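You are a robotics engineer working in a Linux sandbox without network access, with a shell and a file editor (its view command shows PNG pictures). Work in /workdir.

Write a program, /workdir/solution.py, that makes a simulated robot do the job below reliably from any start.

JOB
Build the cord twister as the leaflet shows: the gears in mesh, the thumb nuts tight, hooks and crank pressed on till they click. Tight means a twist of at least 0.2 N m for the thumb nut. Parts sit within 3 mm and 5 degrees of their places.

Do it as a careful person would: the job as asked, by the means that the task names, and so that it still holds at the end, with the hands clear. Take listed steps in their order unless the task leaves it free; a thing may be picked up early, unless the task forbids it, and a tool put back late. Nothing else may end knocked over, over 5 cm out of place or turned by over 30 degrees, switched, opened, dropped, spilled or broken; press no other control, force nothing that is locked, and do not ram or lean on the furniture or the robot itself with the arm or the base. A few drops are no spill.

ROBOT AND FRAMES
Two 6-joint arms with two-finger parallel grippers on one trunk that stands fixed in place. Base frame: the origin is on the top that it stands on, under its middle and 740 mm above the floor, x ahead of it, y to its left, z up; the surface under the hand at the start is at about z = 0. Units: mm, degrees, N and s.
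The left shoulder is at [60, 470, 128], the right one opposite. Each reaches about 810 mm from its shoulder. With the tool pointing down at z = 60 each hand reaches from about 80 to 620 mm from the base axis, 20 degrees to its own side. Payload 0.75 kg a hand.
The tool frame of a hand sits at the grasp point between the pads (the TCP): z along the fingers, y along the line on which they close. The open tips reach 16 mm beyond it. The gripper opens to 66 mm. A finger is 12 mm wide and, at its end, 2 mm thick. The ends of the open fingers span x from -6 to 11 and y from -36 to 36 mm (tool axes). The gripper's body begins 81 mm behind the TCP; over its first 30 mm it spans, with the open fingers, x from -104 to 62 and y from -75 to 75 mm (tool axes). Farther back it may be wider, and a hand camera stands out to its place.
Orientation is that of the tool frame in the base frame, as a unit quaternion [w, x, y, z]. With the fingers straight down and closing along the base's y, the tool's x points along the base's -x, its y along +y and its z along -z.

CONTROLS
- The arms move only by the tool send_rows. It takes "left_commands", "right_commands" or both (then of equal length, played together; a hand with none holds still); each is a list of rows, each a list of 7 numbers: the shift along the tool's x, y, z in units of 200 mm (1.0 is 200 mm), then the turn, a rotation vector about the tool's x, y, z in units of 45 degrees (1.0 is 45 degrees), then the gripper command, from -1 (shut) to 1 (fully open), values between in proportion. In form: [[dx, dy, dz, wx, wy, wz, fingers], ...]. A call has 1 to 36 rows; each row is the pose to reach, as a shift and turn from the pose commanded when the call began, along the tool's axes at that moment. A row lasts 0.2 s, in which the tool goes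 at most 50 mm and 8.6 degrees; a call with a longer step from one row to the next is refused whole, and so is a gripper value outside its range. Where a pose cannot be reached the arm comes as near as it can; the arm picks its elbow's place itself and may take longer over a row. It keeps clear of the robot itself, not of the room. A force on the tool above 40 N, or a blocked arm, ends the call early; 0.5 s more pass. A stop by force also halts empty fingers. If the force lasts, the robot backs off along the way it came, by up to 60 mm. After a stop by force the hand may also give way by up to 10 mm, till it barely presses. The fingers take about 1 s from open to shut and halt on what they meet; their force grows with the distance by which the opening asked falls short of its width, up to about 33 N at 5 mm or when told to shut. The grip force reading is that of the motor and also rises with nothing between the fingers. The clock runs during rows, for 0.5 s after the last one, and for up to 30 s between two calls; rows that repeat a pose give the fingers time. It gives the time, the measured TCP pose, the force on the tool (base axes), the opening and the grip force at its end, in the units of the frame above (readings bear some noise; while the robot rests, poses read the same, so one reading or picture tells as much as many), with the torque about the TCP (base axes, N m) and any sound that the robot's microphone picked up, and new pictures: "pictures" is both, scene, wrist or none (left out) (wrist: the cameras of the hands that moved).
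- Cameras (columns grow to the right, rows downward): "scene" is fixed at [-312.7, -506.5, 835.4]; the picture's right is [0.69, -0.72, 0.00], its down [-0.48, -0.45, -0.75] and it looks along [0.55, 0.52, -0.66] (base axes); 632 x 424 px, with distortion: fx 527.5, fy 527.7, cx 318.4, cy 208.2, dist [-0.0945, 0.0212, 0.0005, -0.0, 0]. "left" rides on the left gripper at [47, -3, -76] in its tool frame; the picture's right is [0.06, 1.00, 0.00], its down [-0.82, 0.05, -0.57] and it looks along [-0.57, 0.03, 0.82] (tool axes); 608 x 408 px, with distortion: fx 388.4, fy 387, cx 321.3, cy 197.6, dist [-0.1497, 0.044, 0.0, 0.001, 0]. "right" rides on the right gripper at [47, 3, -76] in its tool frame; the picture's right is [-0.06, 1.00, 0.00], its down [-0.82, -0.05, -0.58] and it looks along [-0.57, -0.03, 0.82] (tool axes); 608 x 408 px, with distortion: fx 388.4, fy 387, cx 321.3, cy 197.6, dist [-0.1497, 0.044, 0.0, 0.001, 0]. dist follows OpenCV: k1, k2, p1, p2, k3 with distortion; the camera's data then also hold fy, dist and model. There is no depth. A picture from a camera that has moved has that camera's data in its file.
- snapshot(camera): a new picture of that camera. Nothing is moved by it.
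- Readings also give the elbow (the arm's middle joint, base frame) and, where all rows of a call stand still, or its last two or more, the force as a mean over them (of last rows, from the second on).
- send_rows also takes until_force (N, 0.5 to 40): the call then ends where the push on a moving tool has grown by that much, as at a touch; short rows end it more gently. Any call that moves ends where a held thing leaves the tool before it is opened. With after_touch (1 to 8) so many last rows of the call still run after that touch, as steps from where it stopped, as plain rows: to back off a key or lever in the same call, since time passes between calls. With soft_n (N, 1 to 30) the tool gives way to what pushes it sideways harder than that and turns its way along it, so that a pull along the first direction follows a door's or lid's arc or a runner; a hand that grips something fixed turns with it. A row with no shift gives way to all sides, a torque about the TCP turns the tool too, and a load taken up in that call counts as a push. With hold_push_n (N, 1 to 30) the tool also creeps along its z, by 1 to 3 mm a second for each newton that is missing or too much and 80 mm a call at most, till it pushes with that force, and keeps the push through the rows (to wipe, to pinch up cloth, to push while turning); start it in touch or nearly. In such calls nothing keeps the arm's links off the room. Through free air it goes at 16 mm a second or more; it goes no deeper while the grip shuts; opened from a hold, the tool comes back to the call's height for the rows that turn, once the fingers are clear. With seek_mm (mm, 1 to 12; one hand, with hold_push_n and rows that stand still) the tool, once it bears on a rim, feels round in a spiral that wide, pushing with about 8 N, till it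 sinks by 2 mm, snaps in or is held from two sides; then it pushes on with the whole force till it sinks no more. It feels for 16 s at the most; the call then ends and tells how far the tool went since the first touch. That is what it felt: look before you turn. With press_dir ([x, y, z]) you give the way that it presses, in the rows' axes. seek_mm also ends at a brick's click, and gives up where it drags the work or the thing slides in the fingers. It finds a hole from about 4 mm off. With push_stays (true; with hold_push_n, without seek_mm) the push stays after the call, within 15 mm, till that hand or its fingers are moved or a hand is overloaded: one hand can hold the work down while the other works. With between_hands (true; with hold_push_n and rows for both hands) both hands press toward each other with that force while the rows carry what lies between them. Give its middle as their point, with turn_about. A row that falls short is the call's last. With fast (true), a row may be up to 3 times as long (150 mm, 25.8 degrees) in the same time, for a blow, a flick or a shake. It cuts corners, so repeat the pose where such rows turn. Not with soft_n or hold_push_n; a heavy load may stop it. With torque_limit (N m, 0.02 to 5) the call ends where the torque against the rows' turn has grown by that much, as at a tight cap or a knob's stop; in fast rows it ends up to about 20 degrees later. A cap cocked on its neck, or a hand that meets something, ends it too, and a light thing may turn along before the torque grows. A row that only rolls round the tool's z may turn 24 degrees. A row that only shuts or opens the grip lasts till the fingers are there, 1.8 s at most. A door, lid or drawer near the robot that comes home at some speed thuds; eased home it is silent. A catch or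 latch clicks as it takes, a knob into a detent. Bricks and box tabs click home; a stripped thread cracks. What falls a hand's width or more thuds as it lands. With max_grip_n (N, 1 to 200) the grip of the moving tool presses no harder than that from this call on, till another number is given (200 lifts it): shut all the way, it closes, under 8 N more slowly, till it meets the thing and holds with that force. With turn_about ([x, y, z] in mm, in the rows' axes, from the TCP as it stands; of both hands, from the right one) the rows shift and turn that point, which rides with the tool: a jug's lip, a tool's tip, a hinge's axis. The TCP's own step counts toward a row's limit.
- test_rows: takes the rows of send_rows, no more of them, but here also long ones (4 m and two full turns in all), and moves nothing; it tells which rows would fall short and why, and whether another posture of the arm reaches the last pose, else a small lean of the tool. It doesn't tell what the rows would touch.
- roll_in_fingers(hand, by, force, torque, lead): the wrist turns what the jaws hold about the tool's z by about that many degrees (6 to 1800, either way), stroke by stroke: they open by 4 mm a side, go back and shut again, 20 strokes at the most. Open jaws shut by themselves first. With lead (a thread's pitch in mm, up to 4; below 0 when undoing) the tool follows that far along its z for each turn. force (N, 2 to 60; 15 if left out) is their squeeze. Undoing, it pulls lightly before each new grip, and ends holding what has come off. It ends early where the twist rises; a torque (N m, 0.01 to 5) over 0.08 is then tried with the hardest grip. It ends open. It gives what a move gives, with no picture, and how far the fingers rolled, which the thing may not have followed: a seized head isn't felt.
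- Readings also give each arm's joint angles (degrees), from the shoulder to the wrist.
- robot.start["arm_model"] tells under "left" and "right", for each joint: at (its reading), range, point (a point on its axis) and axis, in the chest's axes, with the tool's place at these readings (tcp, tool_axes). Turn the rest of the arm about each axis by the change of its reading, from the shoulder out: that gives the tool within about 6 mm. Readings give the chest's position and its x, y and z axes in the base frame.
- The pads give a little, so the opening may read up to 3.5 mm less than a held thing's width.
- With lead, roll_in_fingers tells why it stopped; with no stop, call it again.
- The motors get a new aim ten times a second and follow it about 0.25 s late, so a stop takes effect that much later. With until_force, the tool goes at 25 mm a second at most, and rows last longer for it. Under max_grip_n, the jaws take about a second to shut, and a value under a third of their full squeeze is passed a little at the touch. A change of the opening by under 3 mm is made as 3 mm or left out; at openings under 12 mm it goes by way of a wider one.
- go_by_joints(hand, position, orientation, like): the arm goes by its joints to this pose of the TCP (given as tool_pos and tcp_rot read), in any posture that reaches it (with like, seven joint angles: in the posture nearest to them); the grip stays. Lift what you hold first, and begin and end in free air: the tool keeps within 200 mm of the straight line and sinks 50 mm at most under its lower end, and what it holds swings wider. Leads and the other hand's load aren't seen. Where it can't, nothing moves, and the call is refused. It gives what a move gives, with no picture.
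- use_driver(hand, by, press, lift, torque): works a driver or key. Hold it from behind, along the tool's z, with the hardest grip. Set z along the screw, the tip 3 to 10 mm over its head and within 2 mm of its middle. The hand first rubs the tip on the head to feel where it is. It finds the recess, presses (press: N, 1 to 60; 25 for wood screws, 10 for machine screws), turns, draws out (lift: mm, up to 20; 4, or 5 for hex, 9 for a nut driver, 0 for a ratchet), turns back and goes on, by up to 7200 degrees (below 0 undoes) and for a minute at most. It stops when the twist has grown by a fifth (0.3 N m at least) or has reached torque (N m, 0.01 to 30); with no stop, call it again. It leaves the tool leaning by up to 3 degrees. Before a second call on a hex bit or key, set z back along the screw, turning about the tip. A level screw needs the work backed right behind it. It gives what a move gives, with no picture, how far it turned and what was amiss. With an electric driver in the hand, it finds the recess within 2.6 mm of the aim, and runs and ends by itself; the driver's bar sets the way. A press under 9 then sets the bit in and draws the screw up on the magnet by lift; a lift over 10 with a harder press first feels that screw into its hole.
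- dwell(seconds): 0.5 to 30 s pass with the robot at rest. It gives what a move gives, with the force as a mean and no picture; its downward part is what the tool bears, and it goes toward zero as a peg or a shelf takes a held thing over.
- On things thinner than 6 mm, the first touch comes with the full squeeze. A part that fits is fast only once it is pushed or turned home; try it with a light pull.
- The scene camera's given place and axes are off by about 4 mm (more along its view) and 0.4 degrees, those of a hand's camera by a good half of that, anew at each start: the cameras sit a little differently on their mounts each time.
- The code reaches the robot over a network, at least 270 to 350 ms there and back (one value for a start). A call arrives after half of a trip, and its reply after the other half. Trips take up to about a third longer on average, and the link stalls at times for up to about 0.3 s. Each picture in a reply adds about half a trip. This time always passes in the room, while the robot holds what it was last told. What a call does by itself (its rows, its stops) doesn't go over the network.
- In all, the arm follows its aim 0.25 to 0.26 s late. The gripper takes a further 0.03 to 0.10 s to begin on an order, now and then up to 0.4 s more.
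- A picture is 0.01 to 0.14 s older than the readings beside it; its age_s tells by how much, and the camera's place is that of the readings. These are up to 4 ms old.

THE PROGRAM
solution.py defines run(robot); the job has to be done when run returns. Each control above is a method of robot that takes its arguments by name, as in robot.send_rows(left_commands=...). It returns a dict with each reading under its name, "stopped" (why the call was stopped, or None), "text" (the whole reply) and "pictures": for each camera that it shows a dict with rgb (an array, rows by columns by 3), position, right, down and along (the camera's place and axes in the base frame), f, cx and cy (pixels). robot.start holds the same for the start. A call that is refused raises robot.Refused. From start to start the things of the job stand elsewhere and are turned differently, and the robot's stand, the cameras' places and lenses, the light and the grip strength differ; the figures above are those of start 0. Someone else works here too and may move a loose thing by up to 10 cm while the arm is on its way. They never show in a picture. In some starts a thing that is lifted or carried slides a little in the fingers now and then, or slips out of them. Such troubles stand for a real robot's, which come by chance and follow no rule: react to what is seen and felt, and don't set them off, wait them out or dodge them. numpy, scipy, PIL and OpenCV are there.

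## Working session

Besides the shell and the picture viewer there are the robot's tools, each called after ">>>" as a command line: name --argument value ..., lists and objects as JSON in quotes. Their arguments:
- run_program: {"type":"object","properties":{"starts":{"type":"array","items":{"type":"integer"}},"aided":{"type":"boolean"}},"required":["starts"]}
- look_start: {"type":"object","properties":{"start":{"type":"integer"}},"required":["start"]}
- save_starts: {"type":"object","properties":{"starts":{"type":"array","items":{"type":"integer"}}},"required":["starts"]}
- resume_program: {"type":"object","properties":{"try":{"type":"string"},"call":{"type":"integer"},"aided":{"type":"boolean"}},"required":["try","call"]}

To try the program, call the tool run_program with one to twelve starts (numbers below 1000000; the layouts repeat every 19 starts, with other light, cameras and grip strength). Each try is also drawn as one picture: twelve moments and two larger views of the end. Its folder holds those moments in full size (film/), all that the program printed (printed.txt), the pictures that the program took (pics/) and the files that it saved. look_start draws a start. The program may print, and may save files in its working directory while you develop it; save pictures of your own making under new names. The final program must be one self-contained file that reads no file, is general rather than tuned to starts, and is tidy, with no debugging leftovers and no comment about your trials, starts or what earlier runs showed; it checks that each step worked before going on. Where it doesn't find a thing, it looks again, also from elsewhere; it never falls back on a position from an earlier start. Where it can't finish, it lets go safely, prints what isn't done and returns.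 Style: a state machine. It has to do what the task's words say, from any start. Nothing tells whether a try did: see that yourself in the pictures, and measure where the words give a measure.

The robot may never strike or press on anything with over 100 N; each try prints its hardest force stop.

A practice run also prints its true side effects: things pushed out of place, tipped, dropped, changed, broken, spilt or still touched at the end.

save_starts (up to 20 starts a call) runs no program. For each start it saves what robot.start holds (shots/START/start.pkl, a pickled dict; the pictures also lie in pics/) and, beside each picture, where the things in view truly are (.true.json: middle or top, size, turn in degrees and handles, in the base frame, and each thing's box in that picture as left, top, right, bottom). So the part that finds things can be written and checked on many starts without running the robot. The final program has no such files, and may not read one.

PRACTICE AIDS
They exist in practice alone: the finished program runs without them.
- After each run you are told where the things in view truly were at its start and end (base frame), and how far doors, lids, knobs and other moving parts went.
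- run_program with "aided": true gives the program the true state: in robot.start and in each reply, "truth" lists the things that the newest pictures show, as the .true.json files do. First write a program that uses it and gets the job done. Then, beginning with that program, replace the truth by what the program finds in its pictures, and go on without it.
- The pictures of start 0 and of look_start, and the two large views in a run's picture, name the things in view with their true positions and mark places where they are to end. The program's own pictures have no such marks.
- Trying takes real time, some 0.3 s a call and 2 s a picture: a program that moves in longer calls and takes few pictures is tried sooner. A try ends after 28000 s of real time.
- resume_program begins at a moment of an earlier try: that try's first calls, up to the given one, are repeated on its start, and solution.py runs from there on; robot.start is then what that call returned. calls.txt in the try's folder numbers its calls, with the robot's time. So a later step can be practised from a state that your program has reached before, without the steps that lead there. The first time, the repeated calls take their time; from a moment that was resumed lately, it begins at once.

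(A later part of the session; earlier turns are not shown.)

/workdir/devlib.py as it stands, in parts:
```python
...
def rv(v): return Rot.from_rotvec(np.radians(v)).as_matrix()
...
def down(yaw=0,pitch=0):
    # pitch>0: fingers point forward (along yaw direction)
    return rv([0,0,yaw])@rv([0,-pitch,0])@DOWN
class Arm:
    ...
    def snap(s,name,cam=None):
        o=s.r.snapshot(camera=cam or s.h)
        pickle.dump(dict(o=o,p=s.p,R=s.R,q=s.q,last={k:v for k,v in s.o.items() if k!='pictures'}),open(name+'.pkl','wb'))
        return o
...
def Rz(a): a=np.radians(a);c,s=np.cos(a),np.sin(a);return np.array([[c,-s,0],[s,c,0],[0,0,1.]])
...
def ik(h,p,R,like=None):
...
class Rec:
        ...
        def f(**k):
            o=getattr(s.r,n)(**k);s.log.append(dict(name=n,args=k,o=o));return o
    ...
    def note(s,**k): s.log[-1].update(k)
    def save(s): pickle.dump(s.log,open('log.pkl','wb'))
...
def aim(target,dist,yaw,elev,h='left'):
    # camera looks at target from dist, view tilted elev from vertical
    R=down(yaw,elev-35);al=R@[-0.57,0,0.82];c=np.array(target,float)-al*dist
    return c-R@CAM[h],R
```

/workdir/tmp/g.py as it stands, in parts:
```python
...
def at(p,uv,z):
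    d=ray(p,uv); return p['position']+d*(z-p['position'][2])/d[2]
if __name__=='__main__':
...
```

View /workdir/tmp/a.png

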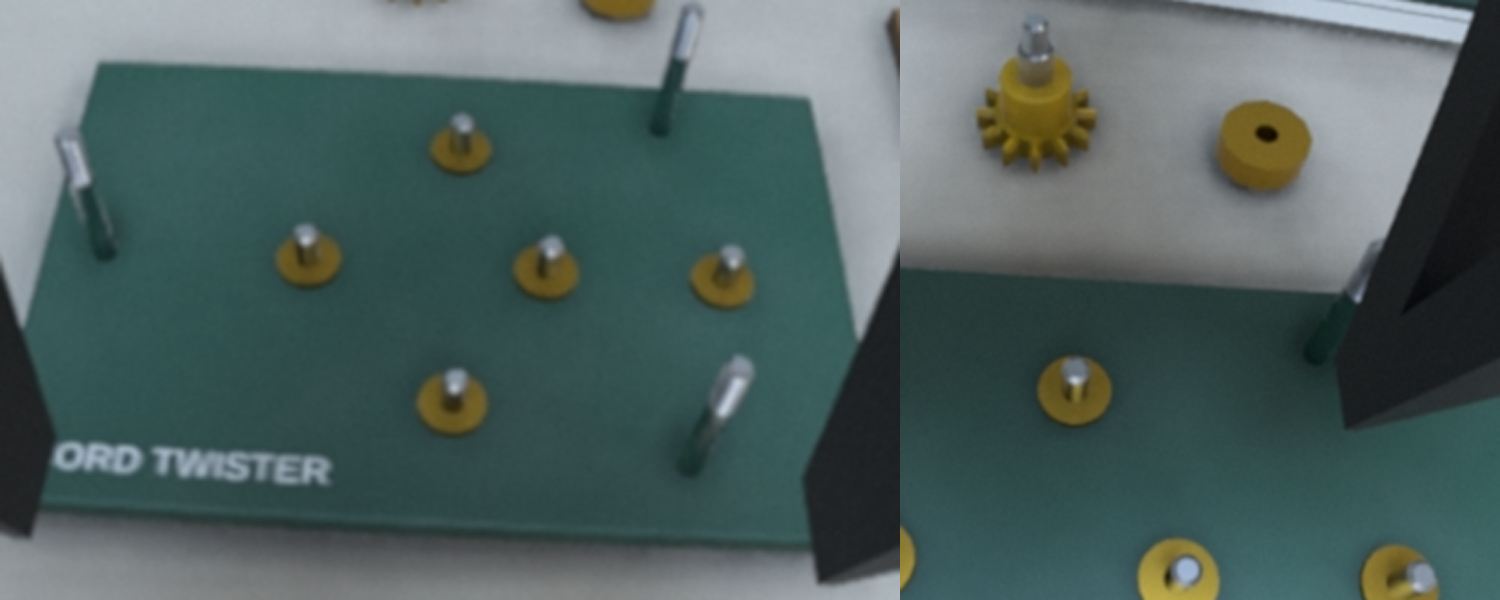

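```bash
cd /workdir; cat > vis0.py <<'E'
from devlib import *
from scipy.optimize import least_squares
from PIL import Image
np.set_printoptions(suppress=True,linewidth=200,precision=2)
class View:
    def __init__(s,pic):
        s.rgb=pic['rgb'];s.f=np.array([pic['f'],pic['fy']]);s.c0=np.array([pic['cx'],pic['cy']]);s.k=np.array(pic['dist'],float)
        R=np.array([pic['right'],pic['down'],pic['along']]).T;u,_,v=np.linalg.svd(R);s.R=u@v;s.c=np.array(pic['position'],float)
        s.R0=s.R.copy();s.cc0=s.c.copy()
        s.img=cv2.GaussianBlur(s.rgb.astype(np.float32),(0,0),0.6)
    def px(s,P,R=None,c=None):
        Q=(np.asarray(P,float)-(s.c if c is None else c))@(s.R if R is None else R);x=Q[...,0]/Q[...,2];y=Q[...,1]/Q[...,2];r=x*x+y*y;k=s.k
        g=1+r*(k[0]+r*(k[1]+r*k[4]))
        return np.stack([x*g+2*k[2]*x*y+k[3]*(r+2*x*x),y*g+k[2]*(r+2*y*y)+2*k[3]*x*y],-1)*s.f+s.c0
    def ray(s,uv):
        K=np.array([[s.f[0],0,s.c0[0]],[0,s.f[1],s.c0[1]],[0,0,1.]]);uv=np.asarray(uv,float)
        n=cv2.undistortPointsIter(uv.reshape(-1,1,2),K,s.k,None,None,(3,30,1e-9))[:,0]
        return (np.c_[n,np.ones(len(n))]@s.R.T).reshape(uv.shape[:-1]+(3,))
    def at(s,uv,z):
        d=s.ray(uv);return s.c+d*((z-s.c[2])/d[...,2:3])
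def yellow(c): return ((c[...,0]+c[...,1])/2-c[...,2])/(c.sum(-1)/3+25)
def green(c): return (c[...,1]-c[...,0])/(c.sum(-1)/3+25)
def red(c): return (c[...,0]-c[...,1])/(c.sum(-1)/3+25)
def bright(c): return np.log(c.mean(-1)+15)
def dark(c): return -bright(c)
def edges(v,uv,n,feat,reach,minstep=0.1):
    t=np.arange(-reach-3,reach+3.01,0.5);X=(uv[:,None]+n[:,None]*t[None,:,None]).astype(np.float32)
    H,W=v.img.shape[:2];ok=((X[...,0]>1)&(X[...,0]<W-2)&(X[...,1]>1)&(X[...,1]<H-2)).all(1)
    C=cv2.remap(v.img,X[...,0],X[...,1],cv2.INTER_LINEAR,borderMode=cv2.BORDER_REPLICATE);f=feat(C)
    g=f[:,3:-9]-f[:,9:-3];k=g.argmax(1)+6;i=np.arange(len(uv));st=g.max(1)
    Wn=C[i[:,None],k[:,None]+np.arange(-6,7)];a=Wn[:,:2].mean(1);b=Wn[:,-2:].mean(1);d=a-b
    m=((Wn-b[:,None])*d[:,None]).sum(-1)/((d*d).sum(-1)[:,None]+1e-6);dm=np.maximum(-np.diff(m,axis=1),0)**2
    off=t[k]+(dm*(np.arange(12)-5.5)*0.5).sum(1)/(dm.sum(1)+1e-9)
    return off,ok&(st>minstep),a,b
def normals(v,P,T,O):
    uv=v.px(P);t=v.px(P+T*0.05)-uv;n=np.c_[t[:,1],-t[:,0]];n/=np.linalg.norm(n,axis=1)[:,None]+1e-12
    n*=np.sign((n*(v.px(P+O*0.05)-uv)).sum(1))[:,None];return uv,n
E
cat > tmp/ba.py <<'E'
import sys; sys.path.insert(0,'/workdir')
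from vis0 import *
import itertools
# base local = world rotated by -90
Rb=Rz(-90);pb=np.array([315,140,0.])
def geo(g):
    mx,zt,zw,rw,a,dc,ds,hx,hy=g
    return np.array([[mx,0],[mx-dc,0],[mx+ds,0],[mx+ds*np.cos(np.radians(a)),ds*np.sin(np.radians(a))],[mx+ds*np.cos(np.radians(a)),-ds*np.sin(np.radians(a))]])
g0=np.array([30,10,12,8,120,60,45,105,70.])
def model(g,v):
    mx,zt,zw,rw,a,dc,ds,hx,hy=g;cam=(v.c-pb)@Rb;P=[];T=[];O=[];K=[]
    th=np.linspace(0,2*np.pi,24,endpoint=False);u=np.c_[np.cos(th),np.sin(th),0*th]
    for w in geo(g):
        near=(u[:,:2]@(v.camxy-w)>0)
        P.append(np.r_[w,0]+u*rw+np.where(near,zt,zw)[:,None]*[0,0,1]);T.append(u[:,[1,0,2]]*[-1,1,0]);O.append(u);K+=[0]*24
    s=np.linspace(-.93,.93,30)[:,None]
    for o,t,d,l in [((1,0,0),(0,1,0),hx,hy),((-1,0,0),(0,1,0),hx,hy),((0,1,0),(1,0,0),hy,hx),((0,-1,0),(1,0,0),hy,hx)]:
        o=np.array(o,float);t=np.array(t,float);near=v.camxy@o[:2]>(105 if abs(o[0]) else 70)
        P.append(o*d+s*l*t+[0,0,zt]);T.append(t+0*s);O.append(o+0*s);K+=[2 if near else 1]*30
    return np.vstack(P)@Rb.T+pb,np.vstack(T)@Rb.T,np.vstack(O)@Rb.T,np.array(K)
V=[]
for st in (0,19,38):
  for i,e in enumerate(pickle.load(open(f'runs/004_start{st}/log.pkl','rb'))):
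    for h,p in e['o'].get('pictures',{}).items():
        v=View(p);v.h=h;v.st=st;v.i=i;v.e={k:x for k,x in e.items() if k!='o'};v.o={k:x for k,x in e['o'].items() if k not in('pictures','truth')}
        y=yellow(v.img);m=((y>0.22)&(red(v.img)>-0.06)).astype(np.uint8);gm=green(v.img)>0.1
        n,lab,stt,cen=cv2.connectedComponentsWithStats(m);C=[]
        for k in range(1,n):
            if stt[k,4]<15: continue
            mk=(lab==k).astype(np.uint8);ring=cv2.dilate(mk,np.ones((11,11)))>cv2.dilate(mk,np.ones((5,5)))
            if gm[ring].mean()>0.5: C.append(stt[k,:2]+(stt[k,2:4]-1)/2)
        if len(C)<4: print('few',st,i,len(C));continue
        C=np.array(C);W=np.c_[geo(g0),[12]*5]@Rb.T+pb;U=v.px(W)
        best=min(((np.minimum(np.linalg.norm(U[:,None]+(c-u)-C,axis=2).min(1),20).sum(),tuple(c-u)) for c in C for u in U))
        D=np.linalg.norm(U[:,None]+best[1]-C,axis=2);j=D.argmin(1);ok=D.min(1)<20
        r=least_squares(lambda x:np.r_[(v.px(W[ok],rv(x[:3])@v.R,v.c+x[3:])-C[j[ok]]).ravel(),x[:3]/3,x[3:]/8],np.zeros(6))
        v.R=rv(r.x[:3])@v.R;v.c=v.c+r.x[3:];v.camxy=((v.c-pb)@Rb)[:2];V.append(v)
g=g0.copy()
for it,reach in enumerate([14,10,6,4,3,3]):
    obs=[]
    for v in V:
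        P,T,O,K=model(g,v);uv,n=normals(v,P,T,O)
        o1,k1,a1,b1=edges(v,uv,n,yellow,min(reach,6),0.15);o2,k2,a2,b2=edges(v,uv,n,green,reach,0.08)
        off=np.where(K==0,o1,o2);ok=np.where(K==0,k1&(green(b1)>0.08),k2&(K==1)&(b2.mean(1)>a2.mean(1)+20)&(green(a2)>0.1))
        obs.append((uv+n*off[:,None],n,ok))
    def res(v,ob,g,x):
        P=model(g,v)[0];return (((v.px(P,rv(x[:3])@v.R,v.c+x[3:])-ob[0])*ob[1]).sum(1))[ob[2]]
    for k in range(4):
        S=np.zeros((9,9));bb=np.zeros(9);sv=[];rr=[]
        for v,ob in zip(V,obs):
            r=res(v,ob,g,np.zeros(6));w=1/np.sqrt(1+(r/max(0.5,reach/6))**2);rr.append(r)
            A=np.array([(res(v,ob,g,e*1e-3)-r)/1e-3 for e in np.eye(6)]).T*w[:,None];B=np.array([(res(v,ob,g+e*1e-3,np.zeros(6))-r)/1e-3 for e in np.eye(9)]).T*w[:,None];r=r*w
            Hi=np.linalg.inv(A.T@A+np.eye(6)*1e-2);S+=B.T@B-B.T@A@Hi@A.T@B;bb+=B.T@r-B.T@A@Hi@A.T@r;sv.append((Hi,A,B,r))
        S+=np.diag([0,1e9,0,0,0,0,0,1e9,0])+np.eye(9)*1e-3;dg=-np.linalg.solve(S,bb);g=g+dg
        for v,(Hi,A,B,r) in zip(V,sv):
            x=-Hi@A.T@(r+B@dg);v.R=rv(x[:3])@v.R;v.c=v.c+x[3:]
    print(it,g,np.median(abs(np.concatenate(rr))))
for v,r in zip(V,rr):
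    v.rms=np.median(abs(r));v.n=len(r)
    if v.st==0 and (v.i<17 or v.h=='right'):print(v.st,v.i,v.h,len(r),round(v.rms,2),v.c-v.cc0,np.degrees(Rot.from_matrix(v.R@v.R0.T).as_rotvec()))
pickle.dump([{k:x for k,x in v.__dict__.items() if k!='img'} for v in V],open('tmp/ba.pkl','wb'))
E
python3 tmp/ba.py
```

```text
0 [ 25.53  10.    11.59   7.92 120.08  61.1   45.91 105.    69.92] 0.18942983071723696
1 [ 25.52  10.    11.54   7.95 120.09  61.1   45.9  105.    69.92] 0.17578247414638865
2 [ 25.54  10.    11.53   7.96 120.09  61.11  45.91 105.    69.93] 0.1705546885714116
3 [ 25.56  10.    11.5    7.97 120.09  61.12  45.91 105.    69.94] 0.16609147561063065
4 [ 25.58  10.    11.47   7.98 120.09  61.13  45.92 105.    69.96] 0.1621784363399814
5 [ 25.59  10.    11.46   7.98 120.09  61.13  45.92 105.    69.96] 0.16148749302125612
0 0 left 191 0.15 [-0.11  4.56  2.28] [-3.53  1.02 -0.35]
0 1 left 215 0.11 [ 1.15  4.36 -1.78] [-3.36  2.28 -0.5 ]
0 2 left 222 0.16 [ 3.    2.79 -5.05] [-2.43  3.23 -0.55]
0 3 left 183 0.24 [ 2.6  -1.1  -3.38] [-1.46  3.01 -0.43]
0 4 left 196 0.19 [ 0.08  3.1  -2.47] [-3.54  0.79 -0.34]
0 5 left 170 0.24 [-6.64  2.69  2.57] [-2.28  1.3  -0.35]
0 6 left 172 0.2 [-8.42  1.17 -0.59] [-1.85  0.82 -0.43]
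0 7 left 174 0.3 [-4.45 -1.18  1.22] [-1.26  1.31 -0.53]
0 8 left 231 0.18 [-1.79 -1.73  2.21] [-1.37  1.37 -0.41]
0 9 left 228 0.16 [0.52 2.19 4.31] [-2.08  0.09  0.56]
0 10 left 160 0.16 [1.28 3.65 3.31] [-3.47  0.58  0.34]
0 11 left 185 0.23 [-0.74  3.14 -1.72] [-3.38  1.47 -0.05]
0 12 left 174 0.17 [-6.82  4.38  3.91] [-2.4   1.31 -1.09]
0 13 left 209 0.16 [ 1.72  3.34 -2.49] [-3.41 -1.13 -1.05]
0 14 left 169 0.17 [2.69 7.77 0.26] [-3.53 -0.28 -0.96]
0 15 left 201 0.18 [-10.04   4.75  -2.17] [-2.51  0.81 -1.25]
0 16 left 202 0.23 [-1.22  3.81 -2.45] [-3.54  1.45 -0.2 ]
0 70 right 198 0.25 [ 4.   -7.67  1.52] [1.89 1.12 0.14]
0 71 right 167 0.12 [ 2.55 -8.25  5.68] [ 1.19  1.16 -0.05]
0 72 right 173 0.13 [ 1.31 -9.03  7.08] [1.13 1.25 0.06]
0 73 right 208 0.11 [ 3.48 -7.78  1.5 ] [ 1.66  1.07 -0.02]
0 74 right 177 0.15 [-0.72 -9.15  8.4 ] [0.91 1.16 0.2 ]
0 75 right 204 0.15 [ 2.92 -7.52 -0.42] [1.66 0.93 0.15]
0 76 right 169 0.18 [-1.8  -6.37  7.81] [0.89 0.64 0.26]
0 77 right 156 0.16 [ 2.   -8.35  5.93] [ 1.08  1.11 -0.26]
```

```bash
cd /workdir; cat > tmp/kin.py <<'E'
import sys; sys.path.insert(0,'/workdir')
from vis0 import *
V=pickle.load(open('tmp/ba.pkl','rb'))
for st in (0,19):
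 for h in ('left','right'):
  vs=[v for v in V if v['st']==st and v['h']==h]
  M=[qR(v['o'][h+'_tcp_rot']).T@v['R0'] for v in vs];t=[qR(v['o'][h+'_tcp_rot']).T@(v['cc0']-v['o'][h+'_tool_pos']) for v in vs]
  Mm=Rot.from_matrix(M).mean().as_matrix();tm=np.mean(t,0);print(st,h,tm,np.std(t,0),np.degrees(Rot.from_matrix([Mm.T@m for m in M]).as_rotvec()).std(0))
  for v in vs:
    a=uq(h,v['o'][h+'_joint angles']);Rr=v['R0']@Mm.T;ar=ik(h,v['cc0']-Rr@tm,Rr,a);Rt=v['R']@Mm.T;at=ik(h,v['c']-Rt@tm,Rt,a);ac=ik(h,v['e']['pc'],v['e']['Rc'],a)
    if st==0 or h=='left' and v['i']<17: print('%2d'%v['i'],ar.round(0),'true-read',at-ar,'read-cmd',ar-ac)
E
python3 tmp/kin.py
```

```text
0 left [ 47.21  -2.66 -76.23] [0.26 0.18 0.13] [0.05 0.05 0.06]
 0 [-44.  23.  73. -20. 106. -46.] true-read [ 0.92 -1.1   1.69 -2.48 -1.51  2.41] read-cmd [ 0.39  0.38 -0.45  0.75  0.45  0.12]
 1 [-53.  24.  72.   4. 111.   7.] true-read [ 1.09 -1.04  1.48 -3.03 -1.76  2.  ] read-cmd [ 0.22  1.44 -1.    0.43  0.48 -0.52]
 2 [-58.  17.  77.  22.  98.  62.] true-read [ 1.31 -0.41  0.45 -3.61 -1.07  1.95] read-cmd [ 0.18  1.35 -0.74  0.27  0.4  -0.38]
 3 [-55.  12.  88.  20.  73. 110.] true-read [ 1.05  0.48 -0.95 -3.68  0.35  2.34] read-cmd [-0.19  1.09 -0.37  0.62  0.19 -0.28]
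 4 [-34.  -7. 110.  -4.  75.  57.] true-read [ 1.85 -0.85  0.99 -3.67 -1.14  3.13] read-cmd [-0.39  0.59 -0.47  0.46  0.2   0.19]
 5 [-59. -27. 126.   3.  71. -14.] true-read [ 0.22 -1.84  0.78 -2.5  -0.24  0.97] read-cmd [-0.06  0.36 -0.3   0.73 -0.16 -0.15]
 6 [-68.  -1. 101.   1.  80. -68.] true-read [-0.72 -1.23  1.71 -1.46 -1.9  -0.03] read-cmd [ 0.2   0.06  0.87  0.86 -0.3   0.11]
 7 [ -62.   13.   87.   -4.   80. -101.] true-read [-0.1  -0.28  0.51 -1.79 -0.68  0.81] read-cmd [-0.31  0.13  0.22  0.82  0.43  0.33]
 8 [ -54.   13.   85.   -9.   70. -141.] true-read [ 0.22  0.01 -0.09 -2.14 -0.06  1.  ] read-cmd [-0.39  0.26  0.11  0.82  0.59  0.15]
 9 [ -41.    1.  114.  -35.   48. -111.] true-read [ 0.58 -0.64  0.72 -2.75 -0.7   1.87] read-cmd [-0.19  0.71 -0.6   1.04  0.42 -0.85]
10 [-39.  23.  85. -29.  91. -55.] true-read [ 0.99 -0.72  1.21 -2.68 -1.08  2.49] read-cmd [ 0.19 -0.24  0.36  0.39 -0.05 -0.53]
11 [-52.  18.  91.  -0.  87.  -2.] true-read [ 0.99 -1.11  1.63 -2.9  -2.18  2.1 ] read-cmd [ 0.28  1.39 -0.92  0.47  0.39 -0.49]
12 [-55. -38. 124.   2.  84.  -5.] true-read [ 0.77 -1.97  0.23 -2.77  0.52  1.63] read-cmd [-0.25  0.16 -0.3   0.71 -0.11 -0.15]
13 [ -1. -31. 119. -15.  90.  79.] true-read [ 3.23 -0.2   0.49 -3.61 -0.14  4.38] read-cmd [ 0.16 -0.64  1.25 -0.13 -0.24  0.13]
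14 [ -8.   0.  84. -10.  98. 100.] true-read [ 2.55 -0.03 -0.25 -3.37  0.22  3.2 ] read-cmd [ 0.59 -0.44  1.1  -0.31 -0.38  0.07]
15 [-66. -10.  93.  -3. 101. -46.] true-read [-0.86 -2.21  2.64 -1.72 -2.4   0.34] read-cmd [-0.02 -0.03  1.22  0.85 -0.53  0.28]
16 [-52.  14.  92.   0.  90.  -2.] true-read [ 1.02 -1.3   1.94 -2.92 -2.46  2.17] read-cmd [-0.19 -0.22  0.6   0.5   0.21 -0.68]
21 [-51.  15.  90.   0.  90.  -1.] true-read [ 1.04 -1.22  1.85 -2.96 -2.36  2.17] read-cmd [-0.29 -0.05  0.67  0.51 -0.14 -0.6 ]
25 [-51.  15.  91.   0.  90.  -2.] true-read [ 1.06 -1.24  1.8  -2.91 -2.33  2.18] read-cmd [ 0.22  0.87 -0.51  0.67  0.23 -0.16]
28 [-52.  15.  91.   0.  90.  -2.] true-read [ 1.01 -1.25  1.86 -2.91 -2.37  2.15] read-cmd [ 0.25  1.21 -0.7   0.67  0.3  -0.21]
32 [-52.  15.  91.   0.  90.  -2.] true-read [ 1.01 -1.26  1.84 -2.92 -2.35  2.13] read-cmd [-0.64  0.24  0.5   0.44 -0.04 -0.95]
38 [-51.  14.  93.   0.  89.  -2.] true-read [ 1.11 -1.24  1.85 -3.01 -2.41  2.28] read-cmd [-0.46  1.32 -0.8   0.47  0.22 -0.75]
42 [-51.  14.  92.   0.  89.  -2.] true-read [ 1.04 -1.33  2.   -2.94 -2.51  2.2 ] read-cmd [ 0.3   0.1   0.52  0.67 -0.08 -0.11]
45 [-52.  15.  91.   0.  90.  -2.] true-read [ 1.02 -1.28  1.89 -2.94 -2.39  2.16] read-cmd [ 0.22 -0.06  0.52  0.68  0.02 -0.2 ]
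49 [-52.  15.  92.   0.  89.  -2.] true-read [ 0.98 -1.28  1.85 -2.9  -2.38  2.12] read-cmd [-0.33  1.11 -0.48  0.49  0.01 -0.66]
55 [-52.  15.  91.   0.  91.  -2.] true-read [ 1.04 -1.36  1.95 -2.95 -2.38  2.17] read-cmd [-0.03  1.    0.54  0.61 -0.03 -0.33]
59 [-52.  14.  91.   0.  90.  -2.] true-read [ 0.98 -1.32  1.92 -2.89 -2.41  2.12] read-cmd [-0.05  0.52 -0.47  0.6   0.19 -0.37]
62 [-52.  14.  92.   0.  89.  -2.] true-read [ 1.05 -1.21  1.75 -2.93 -2.3   2.19] read-cmd [-0.07  0.16 -0.35  0.56  0.17 -0.4 ]
66 [-52.  14.  91.   0.  90.  -2.] true-read [ 0.97 -1.33  1.94 -2.87 -2.42  2.1 ] read-cmd [-0.07  0.61  0.22  0.57  0.15 -0.38]
0 right [ 47.71   2.63 -75.57] [0.15 0.11 0.17] [0.04 0.04 0.03]
70 [66. 31. 58. -1. 87. -3.] true-read [-1.22 -2.05  2.98  1.91 -2.18 -1.36] read-cmd [ 0.21 -0.08  1.69 -0.95 -0.78  0.55]
71 [66. 15. 86.  0. 66. -4.] true-read [-1.25 -1.7   1.33  1.97 -0.2  -1.62] read-cmd [ 0.38  2.05 -0.81 -1.23  0.37  0.77]
72 [71. 11. 80. -3. 81. 12.] true-read [-1.08 -1.93  1.25  1.72 -0.03 -1.16] read-cmd [-0.06  1.35  1.25 -1.05 -0.53 -0.04]
73 [ 48.   5.  85.   9.  80. -43.] true-read [-1.85 -0.84  0.72  2.24 -0.01 -1.88] read-cmd [ 0.17  0.57  1.01 -0.96 -0.41  0.12]
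74 [80.  7. 76. -6. 89. 30.] true-read [-0.55 -1.97  0.98  1.39  0.25 -0.61] read-cmd [ 0.48  0.82  0.31 -1.14 -0.03  0.26]
75 [ 49. -14. 105.  10.  73. -33.] true-read [-2.31 -0.94  0.96  2.57 -0.14 -2.69] read-cmd [ 0.71  0.74 -0.3  -1.36  0.05  0.79]
76 [ 82.  37.  35.  -5. 105.  50.] true-read [-0.08 -2.41  2.75  0.83 -1.14 -0.01] read-cmd [ 0.37  1.15 -0.43 -1.1   0.43 -0.27]
77 [66. 19. 90.  0. 53. -4.] true-read [-1.15 -1.8   1.57  2.1  -0.25 -1.65] read-cmd [ 0.44  1.39 -0.31 -1.6   0.34  1.26]
19 left [ 47.2   -2.92 -76.14] [0.17 0.23 0.15] [0.06 0.05 0.05]
 0 [-44.  22.  73. -20. 106. -46.] true-read [ 0.76 -1.28  1.35 -2.56 -1.13  1.88] read-cmd [ 0.31 -0.02  0.35  0.85  0.12  0.23]
 1 [-53.  24.  72.   4. 110.   7.] true-read [ 0.99 -1.33  1.44 -3.01 -1.23  1.76] read-cmd [ 0.21  1.55 -0.89  0.39  0.3  -0.51]
 2 [-58.  18.  77.  23.  98.  63.] true-read [ 1.29 -0.6   0.17 -3.41 -0.38  2.01] read-cmd [ 0.16  1.55 -0.85  0.67  0.5  -0.18]
 3 [-55.  12.  89.  20.  73. 110.] true-read [ 1.36  0.34 -1.2  -3.62  0.75  2.66] read-cmd [-0.48  1.19 -0.25  0.92  0.11 -0.8 ]
 4 [-34.  -7. 110.  -4.  75.  57.] true-read [ 2.11 -1.17  1.02 -3.5  -0.66  3.18] read-cmd [-0.29  0.64 -0.46  0.75  0.09  0.04]
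 5 [-59. -27. 126.   3.  71. -14.] true-read [-0.18 -2.3   0.81 -2.37  0.33  0.42] read-cmd [-0.05  0.56 -0.48  0.59  0.14 -0.  ]
 6 [-68.  -1. 101.   1.  81. -68.] true-read [-0.98 -1.29  1.39 -1.56 -1.43 -0.4 ] read-cmd [ 0.14 -0.05  0.83  0.9  -0.02  0.07]
 7 [ -62.   13.   87.   -4.   79. -101.] true-read [-0.34 -0.14 -0.   -1.67 -0.35  0.4 ] read-cmd [-0.17  0.14  0.66  0.73  0.03  0.16]
 8 [ -54.   14.   86.   -9.   70. -141.] true-read [ 0.29  0.2  -0.95 -2.1   0.56  0.81] read-cmd [-0.42  0.34  0.48  0.68  0.32 -0.17]
 9 [ -41.    1.  113.  -35.   47. -111.] true-read [ 0.65 -0.6   0.01 -2.29 -0.13  1.17] read-cmd [-0.32  1.09 -0.72  1.    0.05 -0.99]
10 [-39.  24.  85. -29.  91. -55.] true-read [ 0.88 -0.77  0.69 -2.7  -0.58  1.9 ] read-cmd [ 0.32 -0.06  0.46  0.38 -0.04 -0.33]
11 [-52.  17.  91.   0.  87.  -2.] true-read [ 0.75 -1.58  1.87 -2.79 -1.9   1.7 ] read-cmd [ 0.29  1.15 -0.54  0.54  0.24 -0.58]
12 [-55. -38. 124.   1.  84.  -5.] true-read [ 0.29 -2.36  0.24 -2.6   0.99  0.99] read-cmd [ 0.    0.07  0.19  0.63 -0.46 -0.1 ]
13 [ -2. -30. 118. -14.  89.  78.] true-read [ 3.86 -0.7   0.82 -3.58  0.05  4.85] read-cmd [-0.4   0.15  0.61  0.25 -0.51 -0.26]
14 [ -9.   1.  83. -10.  98. 100.] true-read [ 2.95 -0.06 -0.62 -3.19  0.68  3.37] read-cmd [ 0.42  0.11 -0.03 -0.01  0.09 -0.15]
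15 [-67. -10.  92.  -3. 101. -47.] true-read [-1.18 -2.31  2.33 -1.77 -1.92 -0.12] read-cmd [-0.4   0.01  0.56  1.01 -0.08  0.01]
16 [-52.  14.  92.  -0.  90.  -2.] true-read [ 0.86 -1.72  2.03 -2.87 -1.98  1.88] read-cmd [-0.17  0.15  0.47  0.33  0.04 -0.56]
19 right [ 46.63   2.45 -75.47] [0.15 0.16 0.09] [0.03 0.03 0.03]
```

```bash
cd /workdir; cat > tmp/kin2.py <<'E'
import sys; sys.path.insert(0,'/workdir')
from vis0 import *
V=pickle.load(open('tmp/ba.pkl','rb'))
def grav(h,a):
    p,R,P,A=fk(h,a,True);w=P[3];e=P[2]
    com=[(SH[h]+e)/2,(e+w)/2,w+R@[-15,0,80]];m=[.8,.7,.7];tau=np.zeros(6)
    for j in range(1,6):
        for k in range(3):
            if k>=min(j-1,2): tau[j]+=A[j]@np.cross(com[k]-P[j],[0,0,-9.81*m[k]])/1000
    return tau
for st in (0,19):
 for h in ('left',):
  vs=[v for v in V if v['st']==st and v['h']==h and v['i']<17]
  M=[qR(v['o'][h+'_tcp_rot']).T@v['R0'] for v in vs];t=[qR(v['o'][h+'_tcp_rot']).T@(v['cc0']-v['o'][h+'_tool_pos']) for v in vs]
  Mm=Rot.from_matrix(M).mean().as_matrix();tm=np.mean(t,0);D=[]
  for v in vs:
    a=uq(h,v['o'][h+'_joint angles']);Rr=v['R0']@Mm.T;pr=v['cc0']-Rr@tm;ar=ik(h,pr,Rr,a);Rt=v['R']@Mm.T;pt=v['c']-Rt@tm
    D.append((ar,pr,Rr,pt,Rt,grav(h,ar)))
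    if st==0: print(ar.round(0),pr.round(0),'dp',pt-pr,'dR',np.degrees(Rot.from_matrix(Rt@Rr.T).as_rotvec()),np.degrees(Rot.from_matrix(Rr.T@Rt).as_rotvec()))
  def run(name,n,f,prior):
    def res(x):
        o=[]
        for d in D:
            p,R=f(x,d);o+=[*(p-d[3]),*(np.degrees(Rot.from_matrix(R@d[4].T).as_rotvec())*3)]
        return np.r_[o,x/prior]
    r=least_squares(res,np.zeros(n));e=r.fun[:-n].reshape(-1,6);print(st,name,r.x,'rms',e.std(0)/[1,1,1,3,3,3])
  def mount(x,p,R): return p+R@x[:3],R@rv(x[3:6])
  run('off+mount',12,lambda x,d:mount(x,*fk(h,d[0]+x[6:12])),10)
  run('off+mount+sag',17,lambda x,d:mount(x,*fk(h,d[0]+x[6:12]+np.r_[0,x[12:17]]*d[5])),10)
  run('off+mount+sag+gain',23,lambda x,d:mount(x,*fk(h,d[0]+x[6:12]+np.r_[0,x[12:17]]*d[5]+x[17:23]*np.radians(d[0]-[-50,10,90,0,90,0]))),10)
  def f(x,d):
    p,R=mount(x,*fk(h,d[0]+x[6:12]+np.r_[0,x[12:17]]*d[5]));B=rv([x[17],x[18],0]);return SH[h]+B@(p-SH[h])+x[19:22],B@R
  run('off+mount+sag+base',22,f,10)
E
python3 tmp/kin2.py
```

```text
[-44.  23.  73. -20. 106. -46.] [300. 146. 178.] dp [-1.71 -0.98  2.18] dR [-3.53  1.02 -0.35] [2.88 1.02 2.06]
[-53.  24.  72.   4. 111.   7.] [305. 170. 172.] dp [-2.46 -0.92 -1.51] dR [-3.36  2.28 -0.5 ] [ 3.09 -1.74  2.04]
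[-58.  17.  77.  22.  98.  62.] [339. 170. 191.] dp [-2.11 -0.92 -4.27] dR [-2.43  3.23 -0.55] [ 1.21 -3.7   1.23]
[-55.  12.  88.  20.  73. 110.] [365. 144. 168.] dp [-2.03 -3.18 -2.2 ] dR [-1.46  3.01 -0.43] [-1.02 -3.21  0.14]
[-34.  -7. 110.  -4.  75.  57.] [319. 277. 168.] dp [-1.23 -1.27  0.91] dR [-3.54  0.79 -0.34] [ 0.77 -3.55  0.28]
[-59. -27. 126.   3.  71. -14.] [198. 264. 178.] dp [-8.4  -0.22  3.22] dR [-2.28  1.3  -0.35] [ 2.55 -0.7  -0.11]
[-68.  -1. 101.   1.  80. -68.] [194. 147. 175.] dp [-9.49 -1.64 -1.35] dR [-1.85  0.82 -0.43] [1.85 0.81 0.43]
[ -62.   13.   87.   -4.   80. -101.] [244.  88. 153.] dp [-6.02 -3.21 -0.06] dR [-1.26  1.31 -0.53] [0.11 1.81 0.56]
[ -54.   13.   85.   -9.   70. -141.] [310.  79. 165.] dp [-3.65 -3.75  1.65] dR [-1.37  1.37 -0.41] [-1.41  1.39  0.08]
[ -41.    1.  114.  -35.   48. -111.] [313. 135. 137.] dp [ 0.44 -1.09  4.51] dR [-2.08  0.09  0.56] [ 0.24  2.08 -0.5 ]
[-39.  23.  85. -29.  91. -55.] [310. 144. 120.] dp [ 0.39 -1.8   3.43] dR [-3.47  0.58  0.34] [2.69 1.76 1.47]
[-52.  18.  91.  -0.  87.  -2.] [295. 174. 107.] dp [-2.97 -1.93 -1.06] dR [-3.38  1.47 -0.05] [ 3.18 -1.61  0.93]
[-55. -38. 124.   2.  84.  -5.] [177. 312. 228.] dp [-9.19  0.85  4.91] dR [-2.4   1.31 -1.09] [ 2.69 -1.01  0.6 ]
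[ -1. -31. 119. -15.  90.  79.] [266. 415. 234.] dp [ 1.69 -0.44  1.7 ] dR [-3.41 -1.13 -1.05] [-0.22 -3.55  1.17]
[ -8.   0.  84. -10.  98. 100.] [404. 384. 259.] dp [2.01 4.08 3.83] dR [-3.53 -0.28 -0.96] [-1.24 -3.24  1.21]
[-66. -10.  93.  -3. 101. -46.] [169. 200. 271.] dp [-11.44   0.4   -2.18] dR [-2.51  0.81 -1.25] [ 2.52 -0.13  1.46]
[-52.  14.  92.   0.  90.  -2.] [284. 183. 130.] dp [-3.45 -1.56 -1.71] dR [-3.54  1.45 -0.2 ] [ 3.22 -1.77  1.09]
0 off+mount [ 3.52  1.15 -4.32  0.09 -0.86  0.93  0.74 -0.07  0.93 -2.79 -1.31  0.93] rms [1.37 1.71 2.36 0.33 0.3  0.3 ]
0 off+mount+sag [ 2.97  1.23 -1.32  0.09 -0.83  0.93  0.8  -1.03  2.73 -2.87 -0.84  0.93  0.17 -0.71  2.38  2.45  1.32] rms [1.16 1.5  1.7  0.38 0.42 0.19]
0 off+mount+sag+gain [ 0.98  1.32  2.13  0.13 -0.96  0.94  0.8  -2.35  4.82 -2.81 -0.13  0.94  0.39 -1.54  2.23  4.96 -0.77  1.28 -1.15  0.07  0.66  0.66  0.09] rms [1.01 0.81 1.59 0.26 0.38 0.4 ]
0 off+mount+sag+base [  2.97   1.7   -5.37   0.12  -0.78   0.96   1.01   0.64   1.91  -2.95   0.34   0.96   0.01  -1.09  -0.44   1.21  -0.34  -0.1   -0.37  -4.45   2.92 -10.31] rms [0.7  0.87 1.4  0.25 0.31 0.13]
19 off+mount [ 5.75  0.   -5.96  0.1  -0.78  0.87  0.76 -0.12  0.95 -2.72 -1.25  0.87] rms [1.29 1.73 2.33 0.31 0.29 0.28]
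19 off+mount+sag [ 5.23  0.08 -3.18  0.1  -0.75  0.87  0.82 -1.04  2.33 -2.79 -0.82  0.87  0.16 -0.56  2.33  2.12  1.3 ] rms [1.08 1.52 1.8  0.38 0.38 0.17]
19 off+mount+sag+gain [ 3.24  0.17  0.68  0.15 -0.84  0.88  0.82 -1.8   4.01 -2.73 -0.04  0.88  0.27 -1.28  1.59  4.34 -0.47  1.38 -0.54  0.12  0.38  0.55  0.13] rms [0.9  0.76 1.7  0.26 0.34 0.39]
19 off+mount+sag+base [ 5.19  0.47 -6.75  0.16 -0.68  0.89  0.97  0.57  2.25 -2.96  0.34  0.89  0.02 -1.13  0.08  1.21 -0.68 -0.17 -0.55 -3.33  2.78 -9.82] rms [0.55 0.94 1.5  0.25 0.3  0.15]
```

```bash
cd /workdir; sed -i "s/^        print(s.h,'cmd'.*/        if o['stopped']: print(s.h,'stopped',o['stopped'],s.pc.round(),s.p.round())/" devlib.py; cat > solution.py <<'E'
import sys; sys.path.insert(0,'/workdir')
from devlib import *
def run(robot):
    robot=Rec(robot)
    L=Arm(robot,'left');R=Arm(robot,'right')
    def go(A,p,Rm,tag=None,**k):
        o=A.go(p,Rm,**k);robot.note(pc=A.pc.copy(),Rc=A.Rc.copy(),h=A.h,tag=tag);return o
    def look(A,tag,c,views):
        for d,y,e in views:
            p,Rm=aim(c,d,y,e,A.h);p=p+[0,0,6]
            if ik(A.h,p,Rm) is None: print('skip',tag,d,y,e);continue
            go(A,np.r_[A.pc[:2],max(A.pc[2],110)],A.Rc);go(A,np.r_[p[:2],110],Rm);go(A,p,Rm,tag,pictures='wrist',hold=1)
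    for g in (1,0.,-0.5,-1,1): go(L,L.pc,L.Rc,'fingers',g=g,hold=6,pictures='wrist')
    look(L,'middle',(382,505,11),[(140,0,35),(160,0,70),(160,0,10)])
    look(L,'small',(263,445,25),[(120,-30,35),(140,-30,75),(140,30,75),(140,0,5)])
    look(L,'sleeve',(252,291,13),[(125,-40,35),(150,-40,70)])
    look(L,'nut',(360,341,7),[(125,-20,35),(160,-20,65)])
    look(L,'crankgear',(150,177,25),[(130,-70,35),(150,-70,75),(140,-70,5)])
    look(L,'crank',(124,82,9),[(140,-70,35),(160,-70,10),(160,-130,60),(160,-30,60)])
    look(L,'base',(315,115,15),[(190,-90,70),(190,-20,70)])
    look(L,'post',(315,225,45),[(130,-70,70)])
    go(L,(250,300,150),down());go(L,(300,450,150),down())
    for g in (1,-1,1): go(R,R.pc,R.Rc,'fingers',g=g,hold=6,pictures='wrist')
    look(R,'hook',(472,-211,8),[(140,20,35),(180,20,65),(180,60,65)])
    look(R,'hook',(295,-59,8),[(130,60,35),(130,90,35),(150,10,15),(160,160,55)])
    look(R,'crank',(124,82,9),[(170,90,65),(170,50,65)])
    look(R,'cover',(160,-105,8),[(270,80,15),(230,80,35),(220,80,70)])
    robot.save()
E
```

```text
(no output)
```

>>> run_program --starts '[0]'

```text
start 0: the program ran to its end; ended at 206 s after 109 calls; force stops 0; side effects: none; picture: runs/005_start0/film.png
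truly, at the start (base frame, mm): twister base middle [315.0, 140.0, 29.0], turned -90.0 degrees; middle gear middle [382.0, 505.0, 11.0], turned 144.0 degrees; crank gear middle [150.0, 177.0, 21.0], turned -100.0 degrees; small gear middle [263.0, 445.0, 21.0], turned -137.0 degrees; spacer sleeve middle [252.0, 291.0, 13.0], turned 146.0 degrees; small gear middle [441.0, 153.0, 21.0], turned -147.0 degrees; spacer sleeve middle [228.0, 523.0, 13.0], turned -180.0 degrees; small gear middle [430.0, 321.0, 21.0], turned 6.0 degrees; spacer sleeve middle [147.0, 348.0, 13.0], turned 149.0 degrees; cover plate middle [150.0, -105.0, 13.0], turned -5.0 degrees; thumb nut middle [433.0, 89.0, 7.0], turned 26.0 degrees; cord hook middle [472.0, -211.0, 8.0], turned 113.0 degrees; thumb nut middle [360.0, 341.0, 7.0], turned -108.0 degrees; thumb nut middle [312.0, -213.0, 7.0], turned 123.0 degrees; cord hook middle [295.0, -59.0, 8.0], turned -78.0 degrees; hand crank middle [124.0, 82.0, 9.0], turned -136.0 degrees
truly, at the end (base frame, mm): twister base middle [315.0, 140.0, 29.0], turned -90.0 degrees; middle gear middle [382.0, 505.0, 11.0], turned 144.0 degrees; crank gear middle [150.0, 177.0, 21.0], turned -100.0 degrees; small gear middle [263.0, 445.0, 21.0], turned -137.0 degrees; spacer sleeve middle [183.0, 359.0, 13.0], turned 143.0 degrees; small gear middle [441.0, 153.0, 21.0], turned -147.0 degrees; spacer sleeve middle [228.0, 523.0, 13.0], turned -180.0 degrees; small gear middle [430.0, 321.0, 21.0], turned 6.0 degrees; spacer sleeve middle [147.0, 348.0, 13.0], turned 149.0 degrees; cover plate middle [150.0, -105.0, 13.0], turned -5.0 degrees; thumb nut middle [433.0, 89.0, 7.0], turned 26.0 degrees; cord hook middle [472.0, -211.0, 8.0],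 turned 113.0 degrees; thumb nut middle [360.0, 341.0, 7.0], turned -108.0 degrees; cord hook middle [53.0, 90.0, 8.0], turned 35.0 degrees; thumb nut middle [312.0, -213.0, 7.0], turned 123.0 degrees; cord hook middle [295.0, -59.0, 8.0], turned -78.0 degrees
```

```bash
cd /workdir; cat > tmp/sheet.py <<'E'
import sys; sys.path.insert(0,'/workdir')
from vis0 import *
def sheet(ims,out,cols=3,scale=1):
    ims=[cv2.resize(i,None,fx=scale,fy=scale,interpolation=cv2.INTER_CUBIC if scale>1 else cv2.INTER_AREA) if scale!=1 else i for i in ims]
    while len(ims)%cols: ims.append(ims[0]*0)
    Image.fromarray(np.vstack([np.hstack(ims[i:i+cols]) for i in range(0,len(ims),cols)])).save(out)
def pics(run):
    return [(i,e.get('tag'),p) for i,e in enumerate(pickle.load(open(run+'/log.pkl','rb'))) for h,p in e['o'].get('pictures',{}).items()]
def lab(im,t):
    im=np.ascontiguousarray(im);cv2.putText(im,str(t),(3,14),0,0.5,(255,0,255),1);return im
E
python3 - <<'E'
from tmp.sheet import *
P=pics('runs/005_start0');print([(i,t) for i,t,p in P])
sheet([lab(p['rgb'][::-1,::-1][60:360,154:454],(i,t)) for i,t,p in P[5:25] if t!='sleeve'],'tmp/a.png',6)
sheet([lab(p['rgb'][::-1,::-1],(i,t)) for i,t,p in P if t=='fingers'][:6],'tmp/b.png',3,0.7)
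E
```

```text
[(0, 'fingers'), (1, 'fingers'), (2, 'fingers'), (3, 'fingers'), (4, 'fingers'), (7, 'middle'), (10, 'middle'), (13, 'middle'), (16, 'small'), (19, 'small'), (22, 'small'), (25, 'small'), (28, 'sleeve'), (31, 'sleeve'), (34, 'nut'), (37, 'nut'), (40, 'crankgear'), (43, 'crankgear'), (46, 'crankgear'), (49, 'crank'), (52, 'crank'), (55, 'crank'), (58, 'crank'), (61, 'base'), (64, 'base'), (67, 'post'), (70, 'fingers'), (71, 'fingers'), (72, 'fingers'), (75, 'hook'), (78, 'hook'), (81, 'hook'), (84, 'hook'), (87, 'hook'), (90, 'hook'), (93, 'hook'), (96, 'crank'), (99, 'crank'), (102, 'cover'), (105, 'cover'), (108, 'cover')]
```

View /workdir/tmp/a.png

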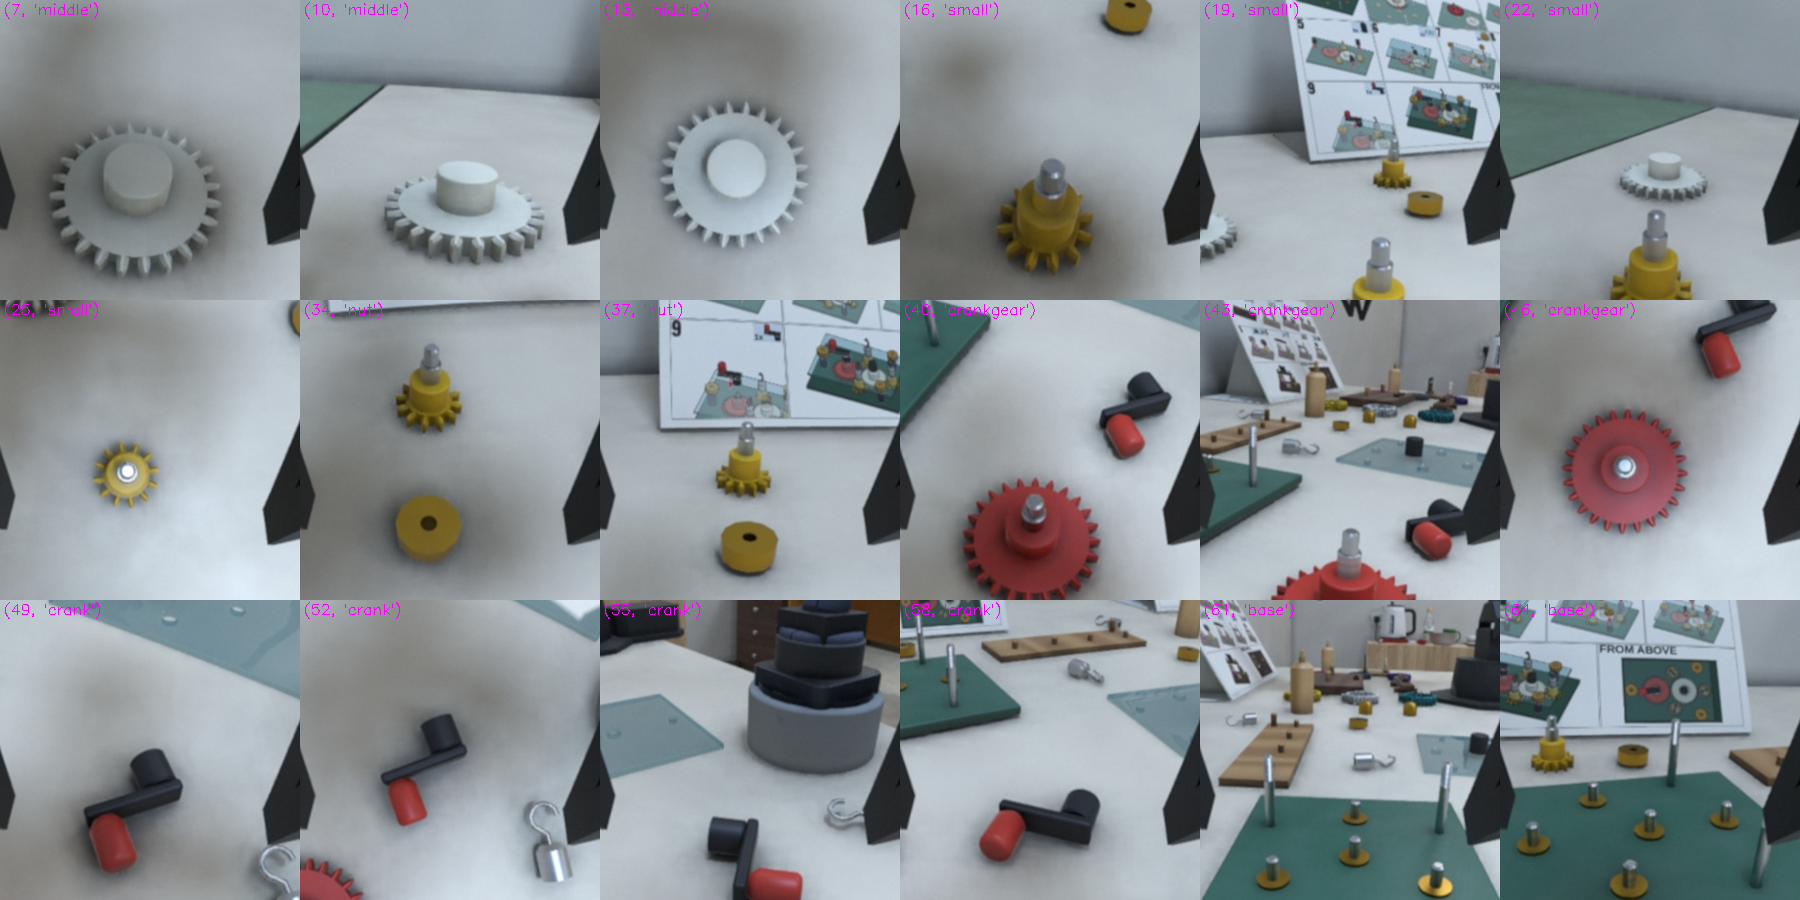

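View /workdir/tmp/b.png

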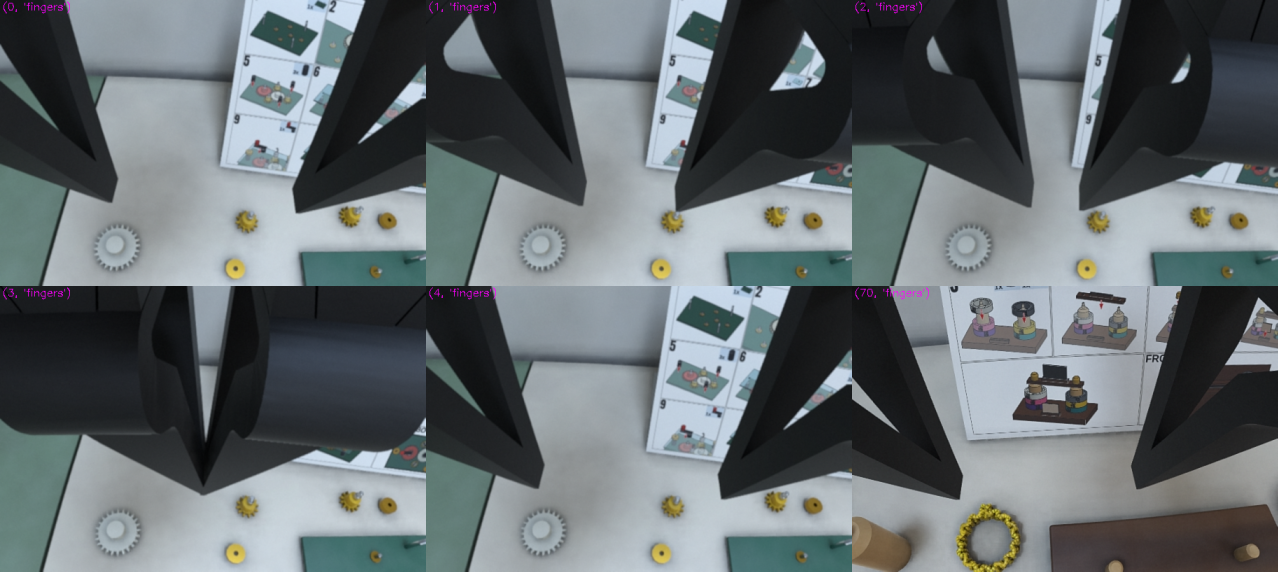

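```bash
cd /workdir; python3 - <<'E'
from tmp.sheet import *
P=pics('runs/005_start0')
sheet([lab(p['rgb'][::-1,::-1][130:330,200:400],(i,t)) for i,t,p in P if i in (67,75,78,81,84,87,90,93,96,99)],'tmp/a.png',5,1.8)
sheet([lab(p['rgb'][::-1,::-1],(i,t)) for i,t,p in P if t=='cover'],'tmp/b.png',3,1)
E
```

```text
(no output)
```

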